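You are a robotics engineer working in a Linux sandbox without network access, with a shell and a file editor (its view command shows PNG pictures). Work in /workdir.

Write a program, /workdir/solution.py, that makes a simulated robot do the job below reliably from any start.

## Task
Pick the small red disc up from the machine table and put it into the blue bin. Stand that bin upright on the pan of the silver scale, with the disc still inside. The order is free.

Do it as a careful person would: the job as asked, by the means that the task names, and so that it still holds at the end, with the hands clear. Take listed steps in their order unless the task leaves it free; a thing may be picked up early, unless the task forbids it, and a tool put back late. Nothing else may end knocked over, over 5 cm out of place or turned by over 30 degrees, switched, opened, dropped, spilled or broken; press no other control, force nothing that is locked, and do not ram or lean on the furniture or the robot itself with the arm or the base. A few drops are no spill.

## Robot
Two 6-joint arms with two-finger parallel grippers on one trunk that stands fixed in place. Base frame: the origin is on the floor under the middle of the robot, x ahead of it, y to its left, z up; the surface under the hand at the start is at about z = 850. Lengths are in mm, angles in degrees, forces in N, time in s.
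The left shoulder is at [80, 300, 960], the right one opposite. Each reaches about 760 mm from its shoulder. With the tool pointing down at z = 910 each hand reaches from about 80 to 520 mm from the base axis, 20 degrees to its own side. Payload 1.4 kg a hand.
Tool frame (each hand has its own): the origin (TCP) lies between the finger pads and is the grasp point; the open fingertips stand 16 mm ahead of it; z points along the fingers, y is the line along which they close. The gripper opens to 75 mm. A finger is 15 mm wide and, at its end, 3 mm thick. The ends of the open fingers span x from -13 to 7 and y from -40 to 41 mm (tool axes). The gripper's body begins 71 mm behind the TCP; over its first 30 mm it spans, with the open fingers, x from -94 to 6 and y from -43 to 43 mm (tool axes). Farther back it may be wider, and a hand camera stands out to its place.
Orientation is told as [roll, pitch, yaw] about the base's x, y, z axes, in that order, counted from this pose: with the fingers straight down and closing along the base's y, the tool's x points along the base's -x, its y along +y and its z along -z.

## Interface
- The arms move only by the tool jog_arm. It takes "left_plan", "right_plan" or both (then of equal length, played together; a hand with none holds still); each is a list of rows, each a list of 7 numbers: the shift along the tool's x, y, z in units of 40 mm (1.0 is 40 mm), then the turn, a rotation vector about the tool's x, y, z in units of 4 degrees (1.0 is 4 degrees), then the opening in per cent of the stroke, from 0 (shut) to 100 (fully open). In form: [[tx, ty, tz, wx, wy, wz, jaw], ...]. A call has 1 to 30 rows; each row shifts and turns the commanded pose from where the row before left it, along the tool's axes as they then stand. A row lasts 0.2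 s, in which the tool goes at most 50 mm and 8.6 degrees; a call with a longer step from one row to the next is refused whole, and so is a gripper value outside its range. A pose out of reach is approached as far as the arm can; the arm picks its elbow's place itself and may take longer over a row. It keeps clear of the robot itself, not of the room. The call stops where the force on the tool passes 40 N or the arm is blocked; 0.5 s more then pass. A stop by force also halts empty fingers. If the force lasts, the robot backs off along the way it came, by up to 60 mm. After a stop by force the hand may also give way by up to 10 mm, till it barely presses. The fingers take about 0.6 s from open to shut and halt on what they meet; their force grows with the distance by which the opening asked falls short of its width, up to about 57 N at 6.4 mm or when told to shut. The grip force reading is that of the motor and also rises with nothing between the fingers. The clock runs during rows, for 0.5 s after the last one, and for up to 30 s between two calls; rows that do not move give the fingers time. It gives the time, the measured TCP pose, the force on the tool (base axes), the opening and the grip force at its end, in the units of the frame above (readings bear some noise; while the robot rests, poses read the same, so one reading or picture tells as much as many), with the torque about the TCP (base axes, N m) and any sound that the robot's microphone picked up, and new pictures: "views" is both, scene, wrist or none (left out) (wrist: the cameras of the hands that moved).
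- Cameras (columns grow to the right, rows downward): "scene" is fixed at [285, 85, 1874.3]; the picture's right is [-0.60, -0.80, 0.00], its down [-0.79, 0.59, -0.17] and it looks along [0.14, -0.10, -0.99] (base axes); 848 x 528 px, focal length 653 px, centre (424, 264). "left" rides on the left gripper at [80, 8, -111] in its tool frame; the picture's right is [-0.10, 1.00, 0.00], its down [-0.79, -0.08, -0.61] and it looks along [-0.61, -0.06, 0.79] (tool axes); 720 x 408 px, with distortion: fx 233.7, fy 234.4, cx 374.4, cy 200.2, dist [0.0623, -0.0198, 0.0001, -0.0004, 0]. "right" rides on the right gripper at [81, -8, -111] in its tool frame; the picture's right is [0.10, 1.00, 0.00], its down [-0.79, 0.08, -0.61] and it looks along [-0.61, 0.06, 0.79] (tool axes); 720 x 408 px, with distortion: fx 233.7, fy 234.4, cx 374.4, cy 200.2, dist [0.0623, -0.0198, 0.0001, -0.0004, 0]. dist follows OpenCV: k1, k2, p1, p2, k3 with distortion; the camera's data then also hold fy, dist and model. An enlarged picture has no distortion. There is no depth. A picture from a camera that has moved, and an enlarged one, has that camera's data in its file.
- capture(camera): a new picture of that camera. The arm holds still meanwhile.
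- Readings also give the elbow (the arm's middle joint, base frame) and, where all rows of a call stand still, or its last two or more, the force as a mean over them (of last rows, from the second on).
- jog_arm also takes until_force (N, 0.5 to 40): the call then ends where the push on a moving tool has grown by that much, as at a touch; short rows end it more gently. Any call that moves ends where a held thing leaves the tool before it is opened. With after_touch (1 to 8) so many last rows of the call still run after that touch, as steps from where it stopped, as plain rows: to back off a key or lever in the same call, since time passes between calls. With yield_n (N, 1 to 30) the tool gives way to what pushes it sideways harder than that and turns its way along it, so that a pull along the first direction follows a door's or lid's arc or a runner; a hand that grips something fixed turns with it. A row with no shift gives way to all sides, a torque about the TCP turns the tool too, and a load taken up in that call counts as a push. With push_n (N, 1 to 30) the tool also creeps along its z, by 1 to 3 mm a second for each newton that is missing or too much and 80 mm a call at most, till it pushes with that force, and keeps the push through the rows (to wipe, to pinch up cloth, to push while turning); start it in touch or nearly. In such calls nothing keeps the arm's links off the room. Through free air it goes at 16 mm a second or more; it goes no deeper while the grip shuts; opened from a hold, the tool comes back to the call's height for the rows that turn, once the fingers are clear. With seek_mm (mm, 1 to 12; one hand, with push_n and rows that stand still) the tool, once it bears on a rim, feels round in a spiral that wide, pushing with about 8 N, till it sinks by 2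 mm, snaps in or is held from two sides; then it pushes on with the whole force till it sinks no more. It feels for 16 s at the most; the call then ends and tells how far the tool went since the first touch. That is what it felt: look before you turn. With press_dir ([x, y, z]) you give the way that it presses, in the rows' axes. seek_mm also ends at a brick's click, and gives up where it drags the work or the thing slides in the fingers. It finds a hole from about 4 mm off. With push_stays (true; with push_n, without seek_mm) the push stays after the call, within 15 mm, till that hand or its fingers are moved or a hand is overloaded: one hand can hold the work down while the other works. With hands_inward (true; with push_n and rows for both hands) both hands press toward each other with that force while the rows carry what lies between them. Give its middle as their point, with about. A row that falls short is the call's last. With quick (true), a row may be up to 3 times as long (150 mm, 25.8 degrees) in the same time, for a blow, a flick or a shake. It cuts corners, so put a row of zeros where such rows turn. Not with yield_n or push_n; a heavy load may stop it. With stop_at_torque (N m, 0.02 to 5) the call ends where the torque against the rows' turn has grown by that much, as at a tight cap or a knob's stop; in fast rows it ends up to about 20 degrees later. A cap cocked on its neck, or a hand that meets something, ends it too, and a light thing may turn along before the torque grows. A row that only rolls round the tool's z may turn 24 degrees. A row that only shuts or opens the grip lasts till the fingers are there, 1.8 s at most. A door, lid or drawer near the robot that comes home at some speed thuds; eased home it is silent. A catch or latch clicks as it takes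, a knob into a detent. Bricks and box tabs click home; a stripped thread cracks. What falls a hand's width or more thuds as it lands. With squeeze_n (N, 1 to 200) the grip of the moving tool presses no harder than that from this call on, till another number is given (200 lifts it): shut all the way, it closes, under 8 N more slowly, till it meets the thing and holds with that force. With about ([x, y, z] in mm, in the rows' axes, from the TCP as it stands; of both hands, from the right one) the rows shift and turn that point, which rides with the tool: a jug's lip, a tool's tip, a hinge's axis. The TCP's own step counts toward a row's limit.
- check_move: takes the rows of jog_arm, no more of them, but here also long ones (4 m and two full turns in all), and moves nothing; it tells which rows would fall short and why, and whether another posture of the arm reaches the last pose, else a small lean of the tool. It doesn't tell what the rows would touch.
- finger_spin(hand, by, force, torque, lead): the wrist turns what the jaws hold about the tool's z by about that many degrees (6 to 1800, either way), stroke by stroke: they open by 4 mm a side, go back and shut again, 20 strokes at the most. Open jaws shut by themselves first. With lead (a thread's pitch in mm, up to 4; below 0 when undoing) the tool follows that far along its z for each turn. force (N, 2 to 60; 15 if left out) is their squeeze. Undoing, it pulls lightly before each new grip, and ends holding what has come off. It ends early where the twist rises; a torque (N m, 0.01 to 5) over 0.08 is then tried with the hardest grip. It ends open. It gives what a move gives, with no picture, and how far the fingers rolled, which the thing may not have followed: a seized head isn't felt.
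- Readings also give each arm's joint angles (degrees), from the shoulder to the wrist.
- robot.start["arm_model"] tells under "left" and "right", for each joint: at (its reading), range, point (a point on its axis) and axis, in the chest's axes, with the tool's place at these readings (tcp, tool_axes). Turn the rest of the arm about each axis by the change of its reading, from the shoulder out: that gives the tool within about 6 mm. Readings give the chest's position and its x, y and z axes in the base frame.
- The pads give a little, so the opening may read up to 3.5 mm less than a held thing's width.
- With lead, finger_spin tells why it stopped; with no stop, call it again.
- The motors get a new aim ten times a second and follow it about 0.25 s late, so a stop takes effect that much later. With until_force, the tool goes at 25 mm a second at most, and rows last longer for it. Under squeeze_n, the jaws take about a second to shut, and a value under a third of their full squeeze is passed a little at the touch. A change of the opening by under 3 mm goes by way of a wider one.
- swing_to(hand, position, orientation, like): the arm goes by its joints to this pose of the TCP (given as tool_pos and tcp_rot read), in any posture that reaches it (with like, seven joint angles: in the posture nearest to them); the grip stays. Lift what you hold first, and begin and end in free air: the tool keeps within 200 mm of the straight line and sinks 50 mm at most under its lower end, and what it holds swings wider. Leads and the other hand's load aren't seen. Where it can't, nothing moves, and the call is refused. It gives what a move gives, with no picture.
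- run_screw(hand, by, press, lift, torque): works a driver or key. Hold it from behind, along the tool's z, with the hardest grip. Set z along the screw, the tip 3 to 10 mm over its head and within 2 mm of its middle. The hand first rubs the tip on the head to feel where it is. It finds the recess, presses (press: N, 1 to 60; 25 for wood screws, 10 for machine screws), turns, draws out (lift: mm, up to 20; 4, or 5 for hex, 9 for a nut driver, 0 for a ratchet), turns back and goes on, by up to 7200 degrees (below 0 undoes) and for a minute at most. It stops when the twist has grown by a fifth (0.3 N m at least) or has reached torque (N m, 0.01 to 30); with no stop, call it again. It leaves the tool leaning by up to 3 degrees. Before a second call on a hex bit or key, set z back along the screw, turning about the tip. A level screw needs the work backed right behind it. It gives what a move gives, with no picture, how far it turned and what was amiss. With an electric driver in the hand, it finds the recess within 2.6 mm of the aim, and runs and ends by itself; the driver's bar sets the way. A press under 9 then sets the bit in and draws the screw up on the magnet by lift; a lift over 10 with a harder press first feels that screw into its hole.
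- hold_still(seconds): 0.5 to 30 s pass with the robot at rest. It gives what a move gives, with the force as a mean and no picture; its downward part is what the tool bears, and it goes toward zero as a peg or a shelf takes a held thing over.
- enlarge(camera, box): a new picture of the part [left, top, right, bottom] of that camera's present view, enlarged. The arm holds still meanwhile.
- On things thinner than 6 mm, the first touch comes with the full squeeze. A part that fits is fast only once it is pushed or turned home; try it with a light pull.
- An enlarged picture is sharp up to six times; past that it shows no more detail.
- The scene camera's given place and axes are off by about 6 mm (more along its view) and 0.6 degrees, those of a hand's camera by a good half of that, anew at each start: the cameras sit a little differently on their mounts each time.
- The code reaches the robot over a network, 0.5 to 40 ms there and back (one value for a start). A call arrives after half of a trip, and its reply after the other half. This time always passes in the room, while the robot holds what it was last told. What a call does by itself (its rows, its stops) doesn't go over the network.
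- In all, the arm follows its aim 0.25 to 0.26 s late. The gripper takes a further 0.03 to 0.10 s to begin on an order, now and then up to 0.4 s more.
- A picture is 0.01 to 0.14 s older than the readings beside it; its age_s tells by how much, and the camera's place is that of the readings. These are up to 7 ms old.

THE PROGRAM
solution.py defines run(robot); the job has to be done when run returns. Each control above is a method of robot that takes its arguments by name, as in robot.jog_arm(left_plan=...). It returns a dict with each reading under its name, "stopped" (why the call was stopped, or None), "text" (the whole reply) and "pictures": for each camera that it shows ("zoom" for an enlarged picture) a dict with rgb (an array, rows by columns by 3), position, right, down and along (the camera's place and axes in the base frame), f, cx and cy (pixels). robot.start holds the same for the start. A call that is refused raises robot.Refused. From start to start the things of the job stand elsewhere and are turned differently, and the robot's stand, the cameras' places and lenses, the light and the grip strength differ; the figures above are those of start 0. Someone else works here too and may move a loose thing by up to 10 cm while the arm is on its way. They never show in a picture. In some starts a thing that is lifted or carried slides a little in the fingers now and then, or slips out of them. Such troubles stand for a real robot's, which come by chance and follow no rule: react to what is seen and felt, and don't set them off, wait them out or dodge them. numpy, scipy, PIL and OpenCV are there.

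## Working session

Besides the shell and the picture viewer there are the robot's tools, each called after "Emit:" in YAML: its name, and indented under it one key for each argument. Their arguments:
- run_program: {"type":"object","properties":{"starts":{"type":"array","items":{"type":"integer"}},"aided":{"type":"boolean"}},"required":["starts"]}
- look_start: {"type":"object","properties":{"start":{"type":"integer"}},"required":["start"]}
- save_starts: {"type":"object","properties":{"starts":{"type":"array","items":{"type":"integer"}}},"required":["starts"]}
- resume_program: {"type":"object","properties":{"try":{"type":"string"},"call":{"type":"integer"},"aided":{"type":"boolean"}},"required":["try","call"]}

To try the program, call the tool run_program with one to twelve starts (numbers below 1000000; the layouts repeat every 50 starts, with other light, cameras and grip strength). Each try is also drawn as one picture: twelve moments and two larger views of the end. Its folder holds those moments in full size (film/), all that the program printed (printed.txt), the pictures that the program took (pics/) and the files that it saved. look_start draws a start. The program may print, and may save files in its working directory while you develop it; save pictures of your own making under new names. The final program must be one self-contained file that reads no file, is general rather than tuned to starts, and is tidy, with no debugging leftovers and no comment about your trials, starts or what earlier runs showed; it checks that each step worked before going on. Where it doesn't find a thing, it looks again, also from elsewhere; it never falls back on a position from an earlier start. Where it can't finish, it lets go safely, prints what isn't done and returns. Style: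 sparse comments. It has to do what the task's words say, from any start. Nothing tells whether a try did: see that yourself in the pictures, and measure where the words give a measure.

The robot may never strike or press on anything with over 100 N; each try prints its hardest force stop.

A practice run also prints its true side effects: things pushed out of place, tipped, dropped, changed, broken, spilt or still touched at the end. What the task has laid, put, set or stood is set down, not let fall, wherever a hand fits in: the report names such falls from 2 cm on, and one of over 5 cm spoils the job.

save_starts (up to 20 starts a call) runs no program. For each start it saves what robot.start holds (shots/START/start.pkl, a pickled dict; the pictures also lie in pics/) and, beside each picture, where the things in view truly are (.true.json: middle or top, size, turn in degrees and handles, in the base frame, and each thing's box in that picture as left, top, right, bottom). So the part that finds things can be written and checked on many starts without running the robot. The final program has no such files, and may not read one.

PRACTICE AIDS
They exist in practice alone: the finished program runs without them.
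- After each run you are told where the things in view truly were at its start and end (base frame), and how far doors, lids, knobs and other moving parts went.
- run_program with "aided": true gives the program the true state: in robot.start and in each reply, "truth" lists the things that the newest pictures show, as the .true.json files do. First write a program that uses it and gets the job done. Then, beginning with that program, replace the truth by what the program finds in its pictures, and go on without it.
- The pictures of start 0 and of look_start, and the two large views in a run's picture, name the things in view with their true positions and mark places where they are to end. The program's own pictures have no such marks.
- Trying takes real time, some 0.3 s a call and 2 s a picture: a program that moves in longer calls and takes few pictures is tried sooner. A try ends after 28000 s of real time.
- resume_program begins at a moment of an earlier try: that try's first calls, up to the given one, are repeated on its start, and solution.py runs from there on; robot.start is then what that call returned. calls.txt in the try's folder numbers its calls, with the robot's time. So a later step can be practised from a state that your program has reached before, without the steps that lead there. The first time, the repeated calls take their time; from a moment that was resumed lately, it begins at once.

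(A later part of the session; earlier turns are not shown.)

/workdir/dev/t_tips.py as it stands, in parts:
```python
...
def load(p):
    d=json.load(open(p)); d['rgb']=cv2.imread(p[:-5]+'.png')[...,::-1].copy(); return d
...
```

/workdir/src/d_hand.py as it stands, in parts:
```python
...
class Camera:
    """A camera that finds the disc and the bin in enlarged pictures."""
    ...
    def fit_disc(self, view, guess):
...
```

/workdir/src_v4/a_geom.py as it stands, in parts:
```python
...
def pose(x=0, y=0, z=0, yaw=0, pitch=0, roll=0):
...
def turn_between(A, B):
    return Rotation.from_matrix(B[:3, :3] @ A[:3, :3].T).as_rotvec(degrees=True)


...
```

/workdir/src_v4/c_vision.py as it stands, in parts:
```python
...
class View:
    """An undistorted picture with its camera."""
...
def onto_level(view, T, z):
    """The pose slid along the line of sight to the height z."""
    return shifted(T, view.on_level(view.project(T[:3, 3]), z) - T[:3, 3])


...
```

Emit:
run_program:
  starts: [40,41,42,43,44,45,46,47,48,49]

```text
start 40: the program ran to its end; ended at 151 s after 110 calls; force stops 0; side effects: none; picture: runs/029_start40/film.png
truly, at the start (base frame, mm): red disc middle [451.0, 256.0, 852.0], turned -138.0 degrees; blue bin middle [465.0, 69.0, 889.0], turned -130.0 degrees; parts scale pan top [558.0, -171.0, 868.0], turned -90.0 degrees; parts scale tare button middle [454.0, -226.0, 869.0], slid to -0.0 (shut 0.0, open 2.0); black disc middle [500.0, 309.0, 852.0], turned -90.0 degrees; parts scale middle [540.0, -171.0, 859.0], turned -90.0 degrees; first cupboard door middle [359.0, 231.0, 470.0], turned to 0.0 degrees (shut 0.0, open 110.0); second cupboard door middle [359.0, -141.0, 470.0], turned to 0.0 degrees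 (shut 0.0, open 110.0)
truly, at the end (base frame, mm): red disc middle [566.0, -164.0, 873.0], turned -98.0 degrees; blue bin middle [555.0, -174.0, 907.0], turned 178.0 degrees; parts scale pan top [558.0, -171.0, 868.0], turned -90.0 degrees; parts scale tare button middle [454.0, -226.0, 869.0], slid to -0.0 (shut 0.0, open 2.0); black disc middle [500.0, 309.0, 852.0], turned -90.0 degrees; parts scale middle [540.0, -171.0, 859.0], turned -90.0 degrees
truly, parts that move: parts scale tare button slides from 0 (shut) to 2 (open) mm: -0 at the start, -0 to -0 on the way, -0 at the end; first cupboard door turns from 0 (shut) to 110 (open) degrees: 0 at the start, 0 to 0 on the way, 0 at the end; second cupboard door turns from 0 (shut) to 110 (open) degrees: 0 at the start, 0 to 0 on the way, 0 at the end; bin drawer slides from 0 (shut) to 170 (open) mm: 0 at the start, 0 to 0 on the way, 0 at the end
Looking again: the disc is no longer where it was.
Looking again: the bin is no longer where it was.
Done: the bin stands on the pan of the scale with the disc inside.

start 41: the program ran to its end; ended at 115 s after 85 calls; force stops 0; side effects: none; picture: runs/029_start41/film.png
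truly, at the start (base frame, mm): red disc middle [484.0, 157.0, 852.0], turned 80.0 degrees; blue bin middle [511.0, 8.0, 889.0], turned -102.0 degrees; parts scale pan top [617.0, -160.0, 868.0], turned -90.0 degrees; parts scale tare button middle [513.0, -215.0, 869.0], slid to -0.0 (shut 0.0, open 2.0); black disc middle [559.0, 320.0, 852.0], turned -90.0 degrees; parts scale middle [599.0, -160.0, 859.0], turned -90.0 degrees; first cupboard door middle [309.0, 281.0, 470.0], turned to 0.0 degrees (shut 0.0, open 110.0)
truly, at the end (base frame, mm): red disc middle [624.0, -165.0, 873.0], turned 4.0 degrees; blue bin middle [619.0, -160.0, 907.0], turned -89.0 degrees; parts scale pan top [617.0, -160.0, 868.0], turned -90.0 degrees; black disc middle [559.0, 320.0, 852.0], turned -90.0 degrees; parts scale tare button middle [513.0, -215.0, 869.0], slid to -0.0 (shut 0.0, open 2.0); top machine drawer middle [429.0, -695.0, 692.0], slid to 0.0 (shut 0.0, open 360.0)
truly, parts that move: parts scale tare button slides from 0 (shut) to 2 (open) mm: -0 at the start, -0 to -0 on the way, -0 at the end; first cupboard door turns from 0 (shut) to 110 (open) degrees: 0 at the start, 0 to 0 on the way, 0 at the end; bin drawer slides from 0 (shut) to 170 (open) mm: 0 at the start, 0 to 0 on the way, 0 at the end; top machine drawer slides from 0 (shut) to 360 (open) mm: 0 at the start, 0 to 0 on the way, 0 at the end
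Done: the bin stands on the pan of the scale with the disc inside.

start 42: the program ran to its end; ended at 141 s after 100 calls; force stops 0; side effects: none; picture: runs/029_start42/film.png
truly, at the start (base frame, mm): red disc middle [453.0, 108.0, 852.0], turned -149.0 degrees; blue bin middle [461.0, -8.0, 889.0], turned 114.0 degrees; parts scale pan top [558.0, -208.0, 868.0], turned -90.0 degrees; parts scale tare button middle [454.0, -263.0, 869.0], slid to -0.0 (shut 0.0, open 2.0); black disc middle [500.0, 272.0, 852.0], turned -90.0 degrees; parts scale middle [540.0, -208.0, 859.0], turned -90.0 degrees; second cupboard door middle [359.0, -191.0, 470.0], turned to 0.0 degrees (shut 0.0, open 110.0); first cupboard door middle [359.0, 181.0, 470.0], turned to 0.0 degrees (shut 0.0, open 110.0)
truly, at the end (base frame, mm): red disc middle [563.0, -212.0, 873.0], turned 142.0 degrees; blue bin middle [555.0, -207.0, 907.0], turned 91.0 degrees; parts scale pan top [558.0, -208.0, 868.0], turned -90.0 degrees; parts scale tare button middle [454.0, -263.0, 869.0], slid to -0.0 (shut 0.0, open 2.0); black disc middle [500.0, 272.0, 852.0], turned -90.0 degrees; parts scale middle [540.0, -208.0, 859.0], turned -90.0 degrees
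truly, parts that move: parts scale tare button slides from 0 (shut) to 2 (open) mm: -0 at the start, -0 to -0 on the way, -0 at the end; second cupboard door turns from 0 (shut) to 110 (open) degrees: 0 at the start, 0 to 0 on the way, 0 at the end; first cupboard door turns from 0 (shut) to 110 (open) degrees: 0 at the start, 0 to 0 on the way, 0 at the end; bin drawer slides from 0 (shut) to 170 (open) mm: 0 at the start, 0 to 0 on the way, 0 at the end
Looking again: the disc is no longer where it was.
Looking again: the disc is no longer where it was.
Done: the bin stands on the pan of the scale with the disc inside.

start 43: the program ran to its end; ended at 118 s after 95 calls; force stops 0; side effects: none; picture: runs/029_start43/film.png
truly, at the start (base frame, mm): red disc middle [430.0, -58.0, 852.0], turned -91.0 degrees; blue bin middle [563.0, 1.0, 889.0], turned -107.0 degrees; parts scale pan top [558.0, -335.0, 868.0], turned -90.0 degrees; parts scale middle [540.0, -335.0, 859.0], turned -90.0 degrees; black disc middle [500.0, 145.0, 852.0], turned -90.0 degrees; first cupboard door middle [359.0, 231.0, 470.0], turned to 0.0 degrees (shut 0.0, open 110.0); second cupboard door middle [359.0, -141.0, 470.0], turned to 0.0 degrees (shut 0.0, open 110.0)
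truly, at the end (base frame, mm): red disc middle [574.0, -327.0, 873.0], turned -39.0 degrees; blue bin middle [566.0, -334.0, 907.0], turned -90.0 degrees; parts scale pan top [558.0, -335.0, 868.0], turned -90.0 degrees; parts scale tare button middle [454.0, -390.0, 869.0], slid to -0.0 (shut 0.0, open 2.0); parts scale middle [540.0, -335.0, 859.0], turned -90.0 degrees; black disc middle [500.0, 145.0, 852.0], turned -90.0 degrees
truly, parts that move: first cupboard door turns from 0 (shut) to 110 (open) degrees: 0 at the start, 0 to 0 on the way, 0 at the end; second cupboard door turns from 0 (shut) to 110 (open) degrees: 0 at the start, 0 to 0 on the way, 0 at the end; parts scale tare button slides from 0 (shut) to 2 (open) mm: -0 at the start, -0 to -0 on the way, -0 at the end; bin drawer slides from 0 (shut) to 170 (open) mm: 0 at the start, 0 to 0 on the way, 0 at the end; suction pen button slides from 0 (shut) to 3 (open) mm: -0 at the start, -0 to -0 on the way, -0 at the end; top machine drawer slides from 0 (shut) to 360 (open) mm: 0 at the start, 0 to 0 on the way, 0 at the end
Done: the bin stands on the pan of the scale with the disc inside.

start 44: the program ran to its end; ended at 117 s after 84 calls; force stops 0; side effects: none; picture: runs/029_start44/film.png
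truly, at the start (base frame, mm): red disc middle [513.0, 7.0, 852.0], turned -128.0 degrees; blue bin middle [464.0, -104.0, 889.0], turned 179.0 degrees; parts scale pan top [508.0, -341.0, 868.0], turned -90.0 degrees; parts scale tare button middle [404.0, -396.0, 869.0], slid to -0.0 (shut 0.0, open 2.0); black disc middle [450.0, 139.0, 852.0], turned -90.0 degrees; parts scale middle [490.0, -341.0, 859.0], turned -90.0 degrees; first cupboard door middle [309.0, 231.0, 470.0], turned to 0.0 degrees (shut 0.0, open 110.0); second cupboard door middle [309.0, -141.0, 470.0], turned to 0.0 degrees (shut 0.0, open 110.0)
truly, at the end (base frame, mm): red disc middle [504.0, -343.0, 873.0], turned -75.0 degrees; blue bin middle [512.0, -341.0, 907.0], turned 166.0 degrees; parts scale pan top [508.0, -341.0, 868.0], turned -90.0 degrees; parts scale tare button middle [404.0, -396.0, 869.0], slid to -0.0 (shut 0.0, open 2.0); parts scale middle [490.0, -341.0, 859.0], turned -90.0 degrees; black disc middle [450.0, 139.0, 852.0], turned -90.0 degrees
truly, parts that move: parts scale tare button slides from 0 (shut) to 2 (open) mm: -0 at the start, -0 to -0 on the way, -0 at the end; first cupboard door turns from 0 (shut) to 110 (open) degrees: 0 at the start, 0 to 0 on the way, 0 at the end; second cupboard door turns from 0 (shut) to 110 (open) degrees: 0 at the start, 0 to 0 on the way, 0 at the end; bin drawer slides from 0 (shut) to 170 (open) mm: 0 at the start, 0 to 0 on the way, 0 at the end
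Done: the bin stands on the pan of the scale with the disc inside.

start 45: the program ran to its end; ended at 121 s after 89 calls; force stops 0; side effects: none; picture: runs/029_start45/film.png
truly, at the start (base frame, mm): red disc middle [552.0, 146.0, 852.0], turned -87.0 degrees; blue bin middle [591.0, 41.0, 889.0], turned -82.0 degrees; parts scale pan top [683.0, -160.0, 868.0], turned -90.0 degrees; parts scale tare button middle [579.0, -215.0, 869.0], slid to -0.0 (shut 0.0, open 2.0); black disc middle [625.0, 320.0, 852.0], turned -90.0 degrees; parts scale middle [665.0, -160.0, 859.0], turned -90.0 degrees; first cupboard door middle [559.0, 281.0, 470.0], turned to 0.0 degrees (shut 0.0, open 110.0)
truly, at the end (base frame, mm): red disc middle [698.0, -161.0, 873.0], turned -100.0 degrees; blue bin middle [693.0, -159.0, 907.0], turned -91.0 degrees; parts scale pan top [683.0, -160.0, 868.0], turned -90.0 degrees; black disc middle [625.0, 320.0, 852.0], turned -90.0 degrees; parts scale tare button middle [579.0, -215.0, 869.0], slid to -0.0 (shut 0.0, open 2.0)
truly, parts that move: parts scale tare button slides from 0 (shut) to 2 (open) mm: -0 at the start, -0 to -0 on the way, -0 at the end; first cupboard door turns from 0 (shut) to 110 (open) degrees: 0 at the start, 0 to 0 on the way, 0 at the end; second cupboard door turns from 0 (shut) to 110 (open) degrees: 0 at the start, 0 to 0 on the way, 0 at the end
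Done: the bin stands on the pan of the scale with the disc inside.

start 46: the program ran to its end; ended at 115 s after 83 calls; force stops 0; side effects: none; picture: runs/029_start46/film.png
truly, at the start (base frame, mm): red disc middle [426.0, 24.0, 852.0], turned -65.0 degrees; blue bin middle [544.0, -110.0, 889.0], turned 115.0 degrees; parts scale pan top [508.0, -334.0, 868.0], turned -90.0 degrees; black disc middle [450.0, 146.0, 852.0], turned -90.0 degrees; parts scale middle [490.0, -334.0, 859.0], turned -90.0 degrees; second cupboard door middle [309.0, -191.0, 470.0], turned to 0.0 degrees (shut 0.0, open 110.0); first cupboard door middle [309.0, 181.0, 470.0], turned to 0.0 degrees (shut 0.0, open 110.0)
truly, at the end (base frame, mm): red disc middle [516.0, -339.0, 873.0], turned 180.0 degrees; blue bin middle [505.0, -330.0, 907.0], turned 105.0 degrees; parts scale pan top [508.0, -334.0, 868.0], turned -90.0 degrees; parts scale tare button middle [404.0, -389.0, 869.0], slid to -0.0 (shut 0.0, open 2.0); parts scale middle [490.0, -334.0, 859.0], turned -90.0 degrees; black disc middle [450.0, 146.0, 852.0], turned -90.0 degrees
truly, parts that move: second cupboard door turns from 0 (shut) to 110 (open) degrees: 0 at the start, 0 to 0 on the way, 0 at the end; first cupboard door turns from 0 (shut) to 110 (open) degrees: 0 at the start, 0 to 0 on the way, 0 at the end; parts scale tare button slides from 0 (shut) to 2 (open) mm: -0 at the start, -0 to -0 on the way, -0 at the end; bin drawer slides from 0 (shut) to 170 (open) mm: 0 at the start, 0 to 0 on the way, 0 at the end
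Done: the bin stands on the pan of the scale with the disc inside.

start 47: the program ran to its end; ended at 109 s after 84 calls; force stops 0; side effects: none; picture: runs/029_start47/film.png
truly, at the start (base frame, mm): red disc middle [560.0, 152.0, 852.0], turned -138.0 degrees; blue bin middle [515.0, 26.0, 889.0], turned -77.0 degrees; parts scale pan top [621.0, -160.0, 868.0], turned -90.0 degrees; parts scale tare button middle [517.0, -215.0, 869.0], slid to -0.0 (shut 0.0, open 2.0); black disc middle [563.0, 320.0, 852.0], turned -90.0 degrees; parts scale middle [603.0, -160.0, 859.0], turned -90.0 degrees; first cupboard door middle [359.0, 281.0, 470.0], turned to 0.0 degrees (shut 0.0, open 110.0); top machine drawer middle [479.0, -695.0, 692.0], slid to 0.0 (shut 0.0, open 360.0)
truly, at the end (base frame, mm): red disc middle [618.0, -169.0, 873.0], turned -171.0 degrees; blue bin middle [628.0, -159.0, 907.0], turned -90.0 degrees; parts scale pan top [621.0, -160.0, 868.0], turned -90.0 degrees; black disc middle [563.0, 320.0, 852.0], turned -90.0 degrees; parts scale tare button middle [517.0, -215.0, 869.0], slid to -0.0 (shut 0.0, open 2.0); top machine drawer middle [479.0, -695.0, 692.0], slid to 0.0 (shut 0.0, open 360.0)
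truly, parts that move: parts scale tare button slides from 0 (shut) to 2 (open) mm: -0 at the start, -0 to -0 on the way, -0 at the end; first cupboard door turns from 0 (shut) to 110 (open) degrees: 0 at the start, 0 to 0 on the way, 0 at the end; top machine drawer slides from 0 (shut) to 360 (open) mm: 0 at the start, 0 to 0 on the way, 0 at the end; bin drawer slides from 0 (shut) to 170 (open) mm: 0 at the start, 0 to 0 on the way, 0 at the end; second cupboard door turns from 0 (shut) to 110 (open) degrees: 0 at the start, 0 to 0 on the way, 0 at the end
Done: the bin stands on the pan of the scale with the disc inside.

start 48: the program ran to its end; ended at 120 s after 98 calls; force stops 0; side effects: none; picture: runs/029_start48/film.png
truly, at the start (base frame, mm): red disc middle [370.0, 32.0, 852.0], turned -65.0 degrees; blue bin middle [396.0, -99.0, 889.0], turned -44.0 degrees; parts scale pan top [508.0, -289.0, 868.0], turned -90.0 degrees; parts scale tare button middle [404.0, -344.0, 869.0], slid to -0.0 (shut 0.0, open 2.0); black disc middle [450.0, 191.0, 852.0], turned -90.0 degrees; parts scale middle [490.0, -289.0, 859.0], turned -90.0 degrees; first cupboard door middle [309.0, 231.0, 470.0], turned to 0.0 degrees (shut 0.0, open 110.0); second cupboard door middle [309.0, -141.0, 470.0], turned to 0.0 degrees (shut 0.0, open 110.0)
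truly, at the end (base frame, mm): red disc middle [506.0, -298.0, 873.0], turned -95.0 degrees; blue bin middle [516.0, -288.0, 907.0], turned -89.0 degrees; parts scale pan top [508.0, -289.0, 868.0], turned -90.0 degrees; parts scale tare button middle [404.0, -344.0, 869.0], slid to -0.0 (shut 0.0, open 2.0); parts scale middle [490.0, -289.0, 859.0], turned -90.0 degrees; black disc middle [450.0, 191.0, 852.0], turned -90.0 degrees
truly, parts that move: parts scale tare button slides from 0 (shut) to 2 (open) mm: -0 at the start, -0 to -0 on the way, -0 at the end; first cupboard door turns from 0 (shut) to 110 (open) degrees: 0 at the start, 0 to 0 on the way, 0 at the end; second cupboard door turns from 0 (shut) to 110 (open) degrees: 0 at the start, 0 to 0 on the way, 0 at the end; bin drawer slides from 0 (shut) to 170 (open) mm: 0 at the start, 0 to 0 on the way, 0 at the end
Done: the bin stands on the pan of the scale with the disc inside.

start 49: the program ran to its end; ended at 142 s after 97 calls; force stops 0; side effects: none; picture: runs/029_start49/film.png
truly, at the start (base frame, mm): red disc middle [583.0, 157.0, 852.0], turned -139.0 degrees; blue bin middle [543.0, 7.0, 889.0], turned 86.0 degrees; parts scale pan top [665.0, -210.0, 868.0], turned -90.0 degrees; parts scale tare button middle [561.0, -265.0, 869.0], slid to -0.0 (shut 0.0, open 2.0); black disc middle [607.0, 270.0, 852.0], turned -90.0 degrees; parts scale middle [647.0, -210.0, 859.0], turned -90.0 degrees; first cupboard door middle [359.0, 231.0, 470.0], turned to 0.0 degrees (shut 0.0, open 110.0); second cupboard door middle [359.0, -141.0, 470.0], turned to 0.0 degrees (shut 0.0, open 110.0)
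truly, at the end (base frame, mm): red disc middle [667.0, -229.0, 873.0], turned 142.0 degrees; blue bin middle [658.0, -217.0, 907.0], turned 85.0 degrees; parts scale pan top [665.0, -210.0, 868.0], turned -90.0 degrees; parts scale tare button middle [561.0, -265.0, 869.0], slid to -0.0 (shut 0.0, open 2.0); black disc middle [607.0, 270.0, 852.0], turned -90.0 degrees
truly, parts that move: parts scale tare button slides from 0 (shut) to 2 (open) mm: -0 at the start, -0 to -0 on the way, -0 at the end; first cupboard door turns from 0 (shut) to 110 (open) degrees: 0 at the start, 0 to 0 on the way, 0 at the end; second cupboard door turns from 0 (shut) to 110 (open) degrees: 0 at the start, 0 to 0 on the way, 0 at the end; bin drawer slides from 0 (shut) to 170 (open) mm: 0 at the start, 0 to 0 on the way, 0 at the end
Looking again: the bin is no longer where it was.
Done: the bin stands on the pan of the scale with the disc inside.
```

```bash
cd /workdir && ls runs/029_start40 runs/029_start40/film && cat dev/mp.py && python - <<'E'
import math
ends={40:((566,-164),(555,-174),(558,-171)),41:((624,-165),(619,-160),(617,-160)),42:((563,-212),(555,-207),(558,-208)),43:((574,-327),(566,-334),(558,-335)),44:((504,-343),(512,-341),(508,-341)),45:((698,-161),(693,-159),(683,-160)),46:((516,-339),(505,-330),(508,-334)),47:((618,-169),(628,-159),(621,-160)),48:((506,-298),(516,-288),(508,-289)),49:((667,-229),(658,-217),(665,-210))}
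for s,(d,b,p) in ends.items(): print(s,'disc-bin %.0f'%math.dist(d,b),'bin-pan %.0f'%math.dist(b,p))
E
```

```text
runs/029_start40:
calls.txt
film
film.png
pics
printed.txt
solution.py

runs/029_start40/film:
00_0s.png
01_12s.png
02_18s.png
03_31s.png
04_38s.png
05_59s.png
06_69s.png
07_85s.png
08_97s.png
09_118s.png
10_130s.png
11_151s.png
import sys,cv2,numpy as np,glob
# usage: mp.py out cols width files...
out,cols,w=sys.argv[1],int(sys.argv[2]),int(sys.argv[3])
ims=[]
for f in sys.argv[4:]:
    im=cv2.imread(f); im=cv2.resize(im,(w,int(im.shape[0]*w/im.shape[1])),interpolation=cv2.INTER_AREA)
    cv2.putText(im,f.split('/')[-1][:-4],(4,16),0,0.5,(0,255,255),1); ims.append(im)
h=max(i.shape[0] for i in ims)
ims=[np.vstack([i,np.zeros((h-i.shape[0],w,3),np.uint8)]) for i in ims]
while len(ims)%cols: ims.append(ims[0]*0)
cv2.imwrite(out,np.vstack([np.hstack(ims[i:i+cols]) for i in range(0,len(ims),cols)]))
40 disc-bin 15 bin-pan 4
41 disc-bin 7 bin-pan 2
42 disc-bin 9 bin-pan 3
43 disc-bin 11 bin-pan 8
44 disc-bin 8 bin-pan 4
45 disc-bin 5 bin-pan 10
46 disc-bin 14 bin-pan 5
47 disc-bin 14 bin-pan 7
48 disc-bin 14 bin-pan 8
49 disc-bin 15 bin-pan 10
```

View /workdir/runs/029_start40/film.png

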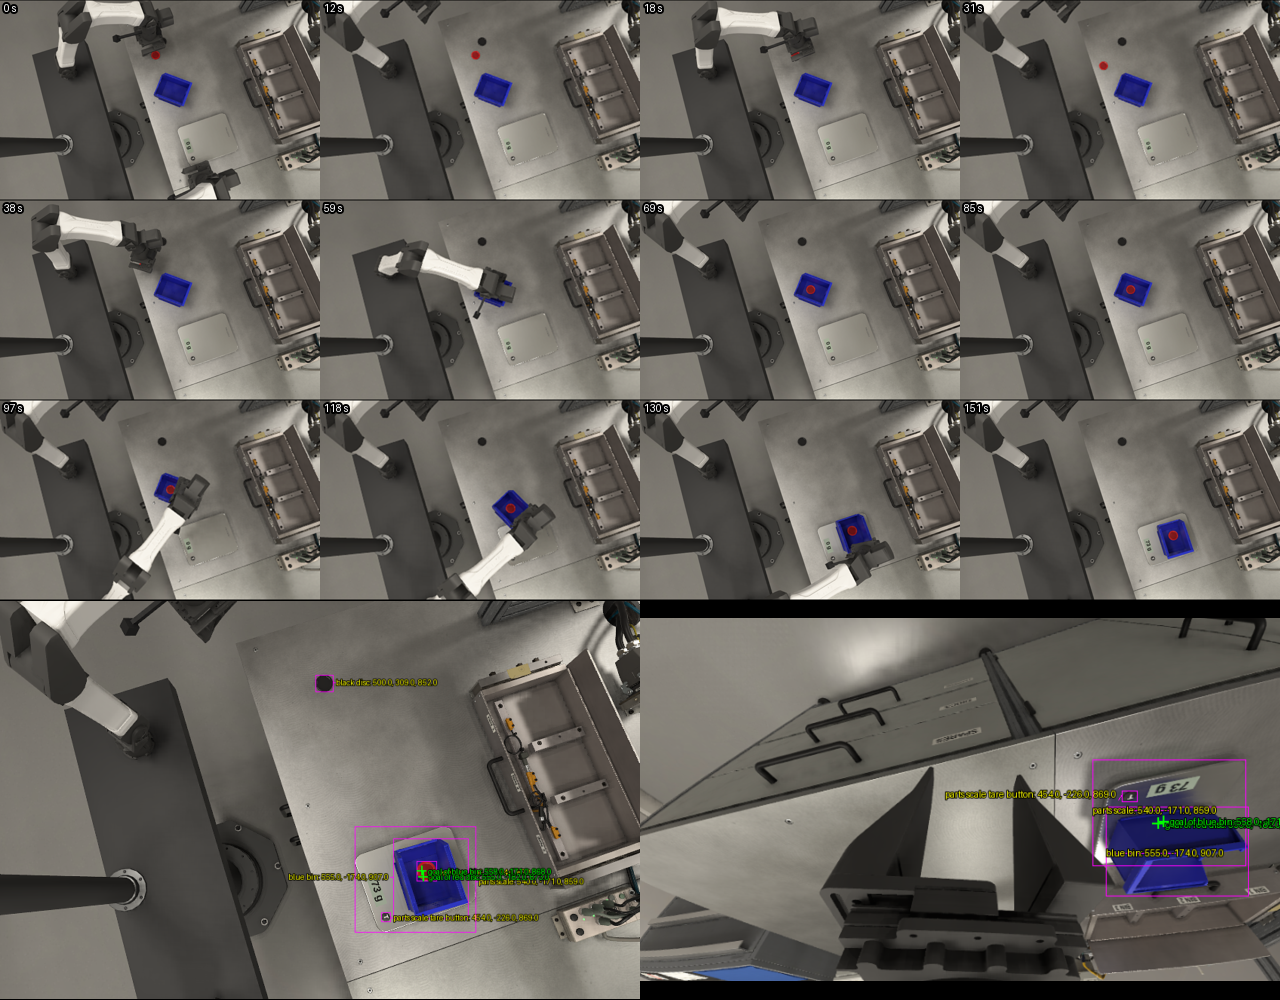

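```bash
cd /workdir && python - <<'E'
import cv2,glob,numpy as np
ims=[]
for s in range(40,50):
    f=sorted(glob.glob(f'runs/029_start{s}/film/*.png'))[-1]
    im=cv2.imread(f); im=cv2.resize(im,(480,299),interpolation=cv2.INTER_AREA)
    cv2.putText(im,str(s),(4,18),0,0.7,(0,255,255),2); ims.append(im)
ims+= [ims[0]*0]*2
cv2.imwrite('ends029.png',np.vstack([np.hstack(ims[i:i+3]) for i in range(0,12,3)]))
E
```

```text
(no output)
```

View /workdir/ends029.png

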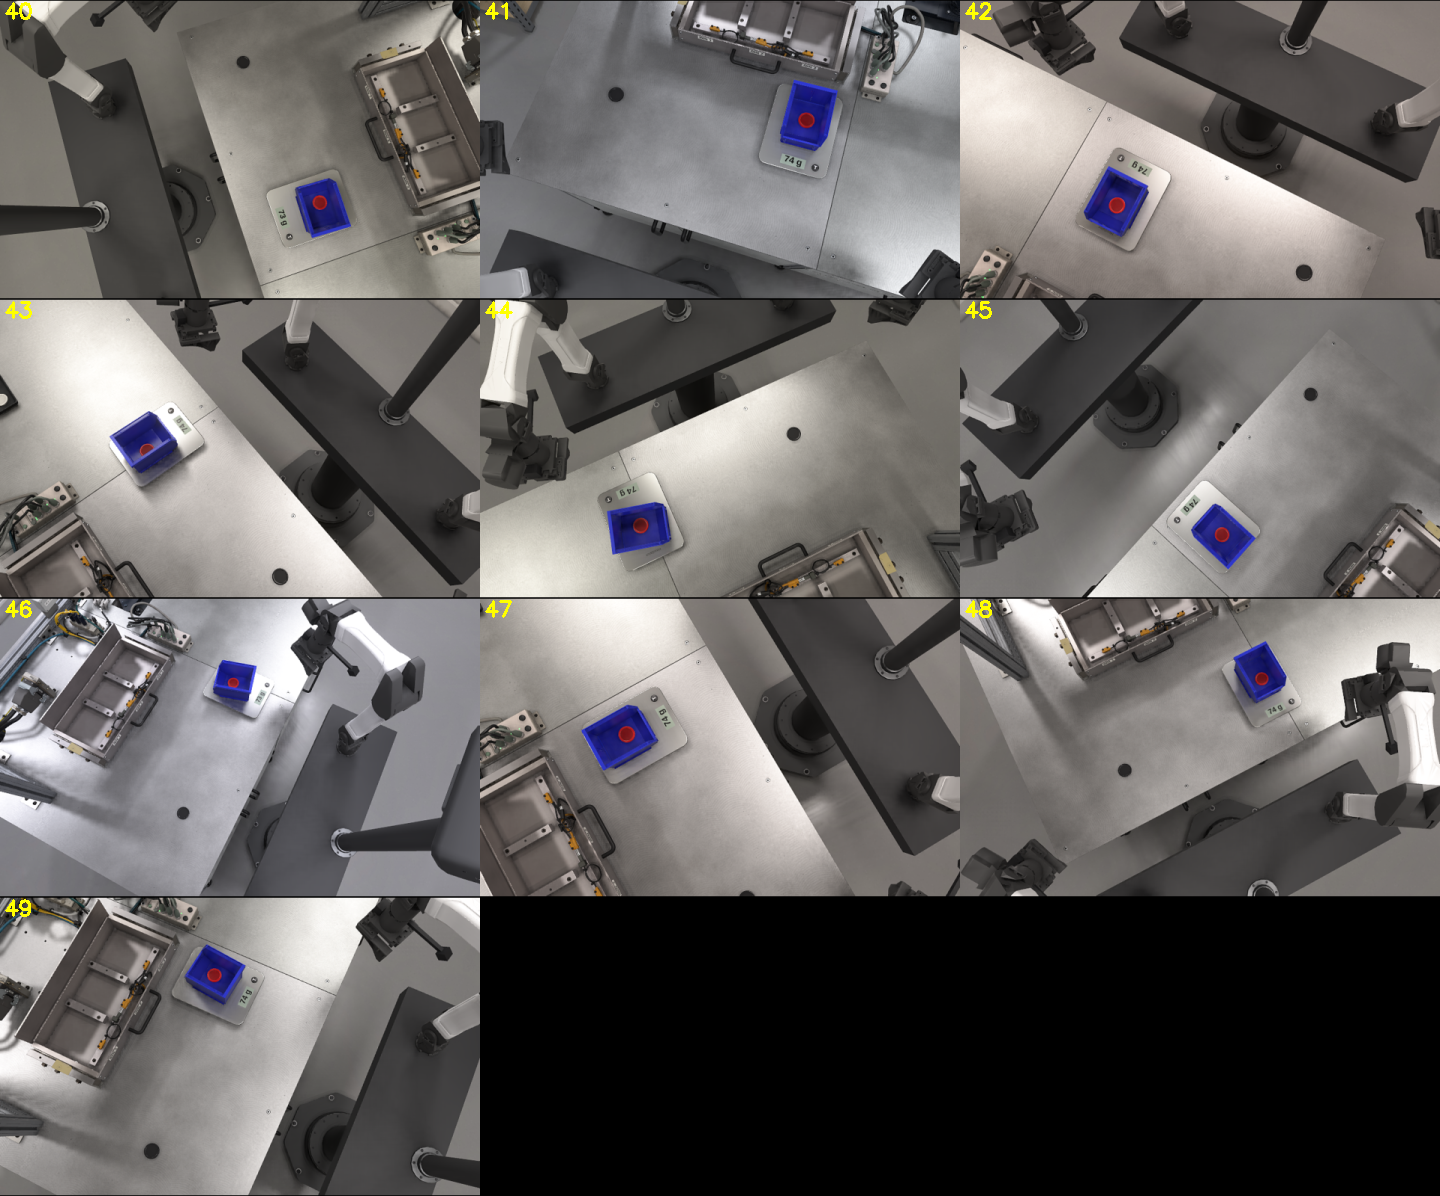

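View /workdir/runs/029_start42/film.png

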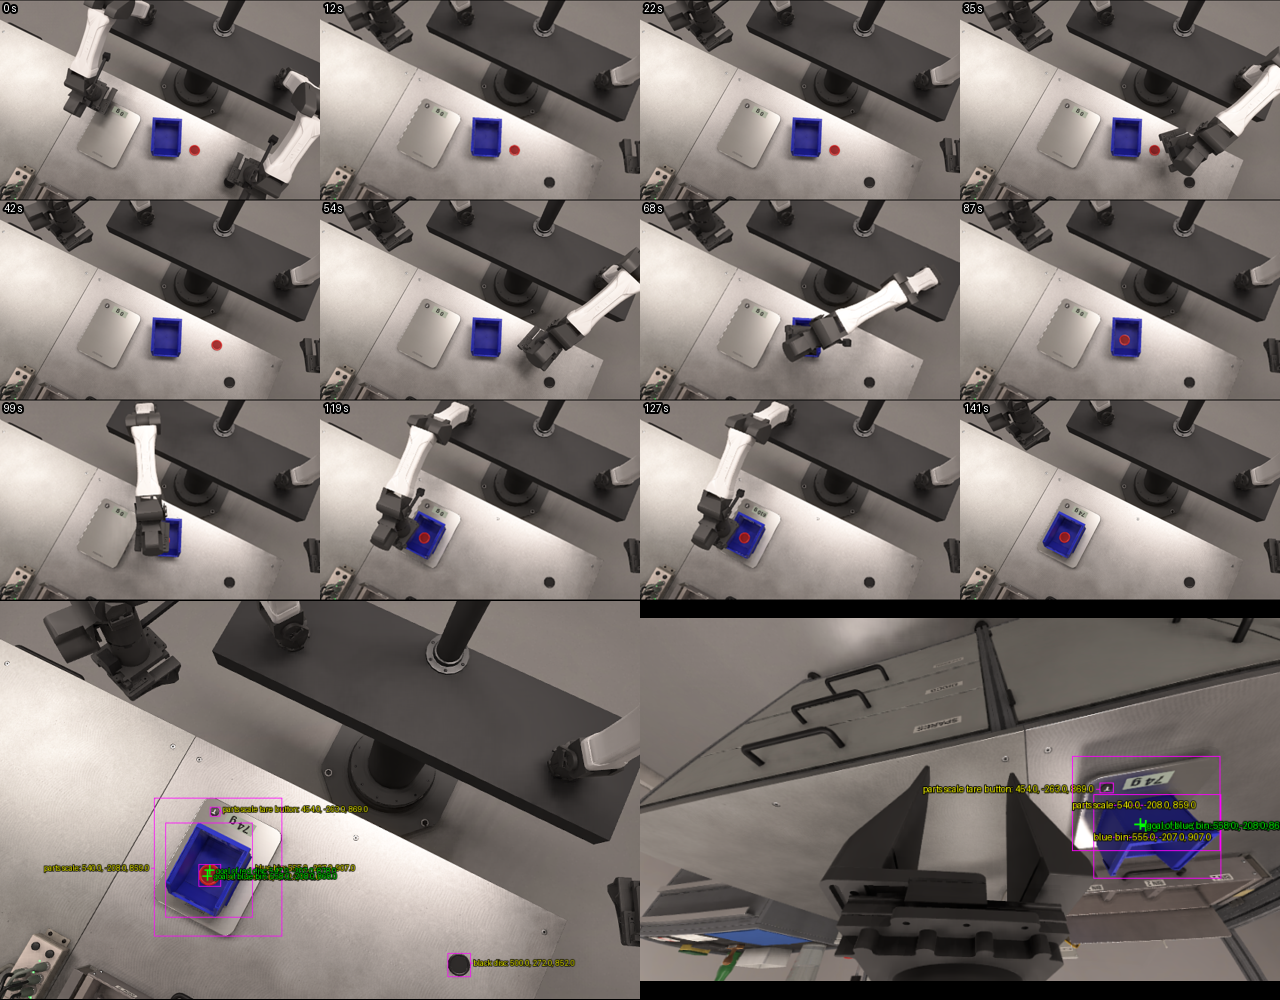

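View /workdir/runs/029_start49/film.png

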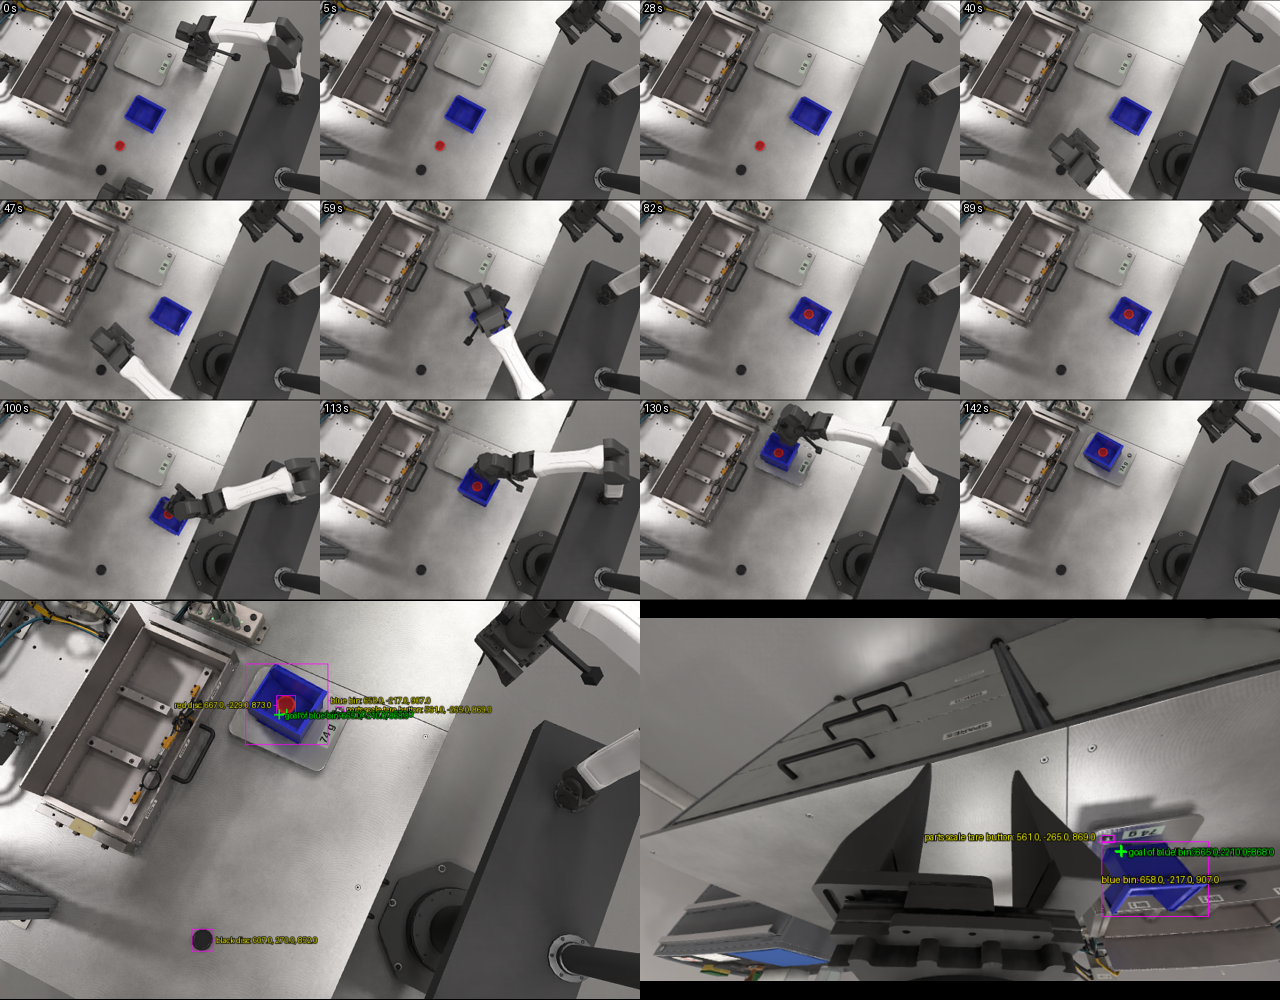

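```bash
cd /workdir && head -c 6000 runs/029_start42/calls.txt | cut -c1-170 | head -50; ls runs/029_start42/pics | grep -v json | head -40
```

```text
1 2.7 s jog_arm
2 5.3 s jog_arm
3 5.3 s capture
4 7.6 s enlarge
5 12.2 s enlarge
6 17.6 s jog_arm
7 17.6 s enlarge
8 17.7 s enlarge
9 22.3 s jog_arm
10 22.4 s capture
11 24.9 s enlarge
12 29.3 s enlarge
13 34.4 s jog_arm
14 34.4 s enlarge
15 34.5 s enlarge
16 34.7 s capture
17 34.8 s enlarge
18 36.6 s jog_arm
19 36.6 s enlarge
20 36.7 s capture
21 36.8 s enlarge
22 36.9 s enlarge
23 41.8 s jog_arm
24 41.8 s capture
25 44.1 s enlarge
26 48.4 s enlarge
27 52.0 s jog_arm
28 52.0 s enlarge
29 52.2 s capture
30 52.4 s enlarge
31 54.2 s jog_arm
32 54.2 s capture
33 54.3 s enlarge
34 54.4 s enlarge
35 55.7 s jog_arm
36 56.6 s jog_arm
37 56.6 s enlarge
38 57.7 s jog_arm
39 58.7 s jog_arm
40 59.6 s jog_arm
41 60.6 s jog_arm
42 61.5 s jog_arm
43 61.5 s enlarge
44 63.2 s jog_arm
45 64.5 s jog_arm
46 68.0 s jog_arm
47 68.0 s enlarge
48 69.6 s jog_arm
49 70.5 s jog_arm
50 70.5 s enlarge
000_left.png
000_right.png
000_scene.png
004_scene.png
005_zoom.png
006_zoom.png
010_zoom.png
011_zoom.png
013_scene.png
014_zoom.png
015_zoom.png
019_zoom.png
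020_zoom.png
021_scene.png
022_zoom.png
024_zoom.png
025_scene.png
026_zoom.png
027_zoom.png
030_scene.png
031_zoom.png
032_zoom.png
035_zoom.png
036_scene.png
037_zoom.png
039_scene.png
040_zoom.png
041_zoom.png
044_zoom.png
051_zoom.png
056_zoom.png
059_zoom.png
063_zoom.png
065_zoom.png
074_scene.png
075_zoom.png
076_zoom.png
079_zoom.png
080_zoom.png
083_zoom.png
```

```bash
cd /workdir/runs/029_start42/pics && python /workdir/dev/mp.py /workdir/m42.png 4 380 004_scene.png 006_zoom.png 010_zoom.png 011_zoom.png 013_scene.png 015_zoom.png 019_zoom.png 020_zoom.png 021_scene.png 022_zoom.png 024_zoom.png 025_scene.png 026_zoom.png 027_zoom.png 030_scene.png 032_zoom.png; python -c "
import json
for n in ('011','020'):
    print(json.load(open(n+'_zoom.json')))"
```

```text
{'position': [397.6, 268.8, 1041.2], 'right': [0.9606, 0.2736, 0.05], 'down': [0.0829, -0.4537, 0.8873], 'along': [0.2654, -0.8481, -0.4585], 'f': 609.6, 'cx': 335.6, 'cy': 504.1, 'age_s': 0.085}
{'position': [340.4, 252.4, 1029.4], 'right': [0.8102, 0.5838, 0.0523], 'down': [0.1845, -0.3386, 0.9227], 'along': [0.5564, -0.7379, -0.382], 'f': 617.4, 'cx': 353.2, 'cy': 510.5, 'age_s': 0.069}
```

View /workdir/m42.png

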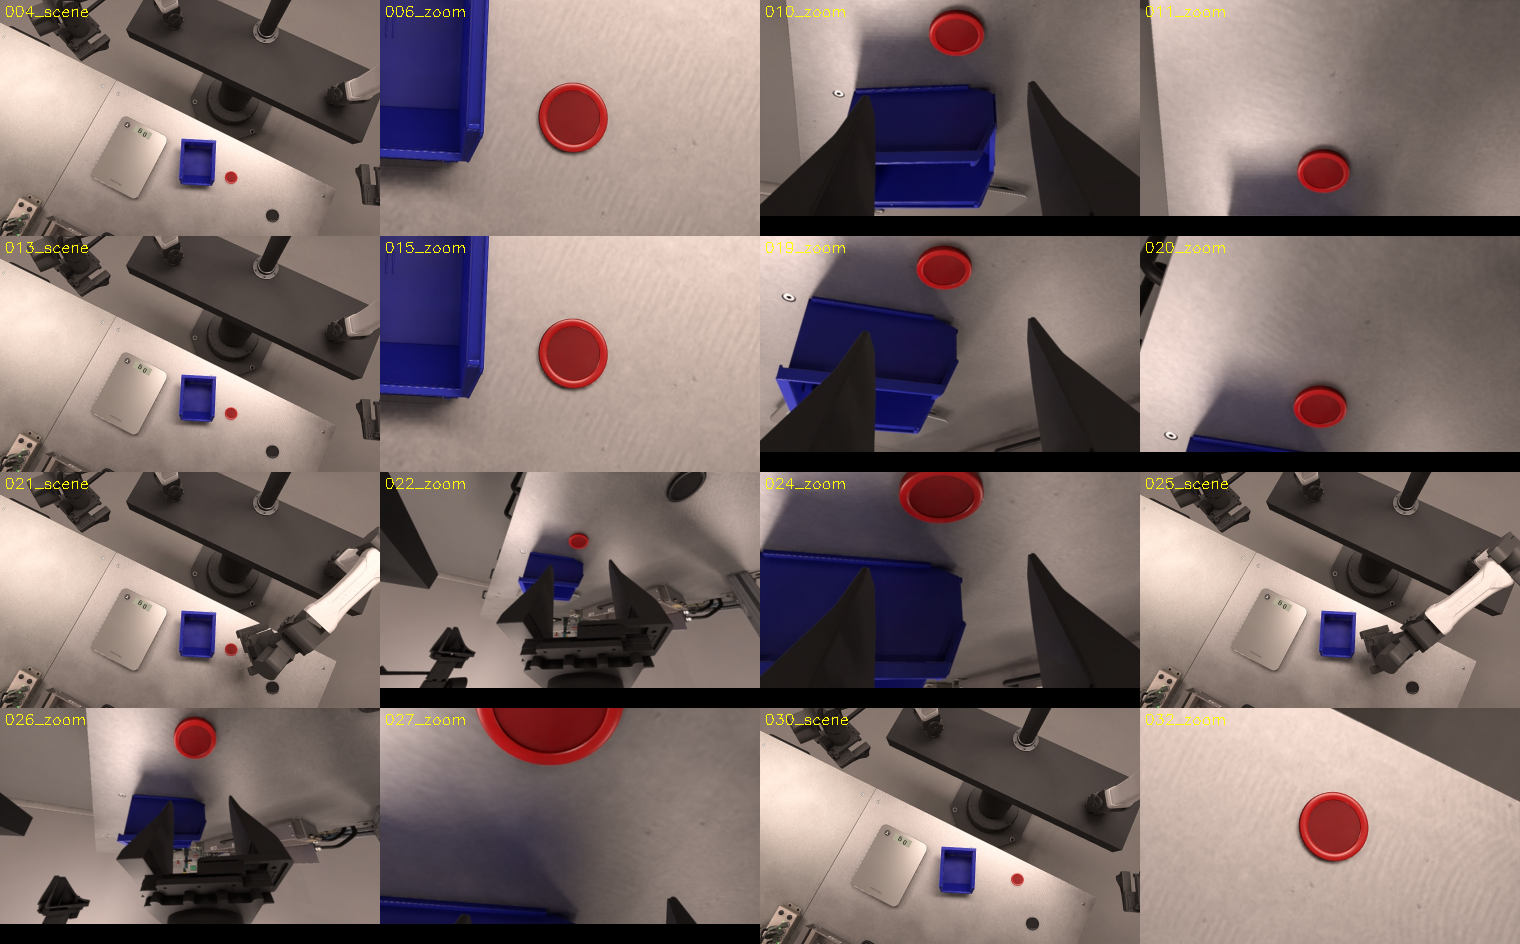

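```bash
cd /workdir && python - <<'E'
import json,numpy as np,solution as S
from PIL import Image
def V(n):
    d=json.load(open(f'runs/029_start42/pics/{n}.json')); d['rgb']=np.array(Image.open(f'runs/029_start42/pics/{n}.png').convert('RGB')); return S.View(d)
cam=S.Camera.__new__(S.Camera)
np.set_printoptions(precision=1,suppress=True)
v=V('006_zoom'); f=cam.fit_disc(v,S.pose(453,108,850)); sc=S.onto_level(v,f.pose,850); print('scene',sc[:3,3])
for n in ('011_zoom','020_zoom'):
    f=cam.fit_disc(V(n),S.pose(*sc[:3,3])); print(n,f.pose[:3,3],'off',np.linalg.norm(f.pose[:3,3]-sc[:3,3]).round(1),S.turn_between(np.eye(4),f.pose),round(f.match,2),round(f.length))
E
```

```text
scene [447.6 114.4 850. ]
011_zoom [461.7  93.5 863.5] off 28.6 [-3.1 -5.4 -0. ] 1.0 113
020_zoom [460.   92.9 866. ] off 29.5 [-2.9 -5.5  0. ] 0.99 113
```

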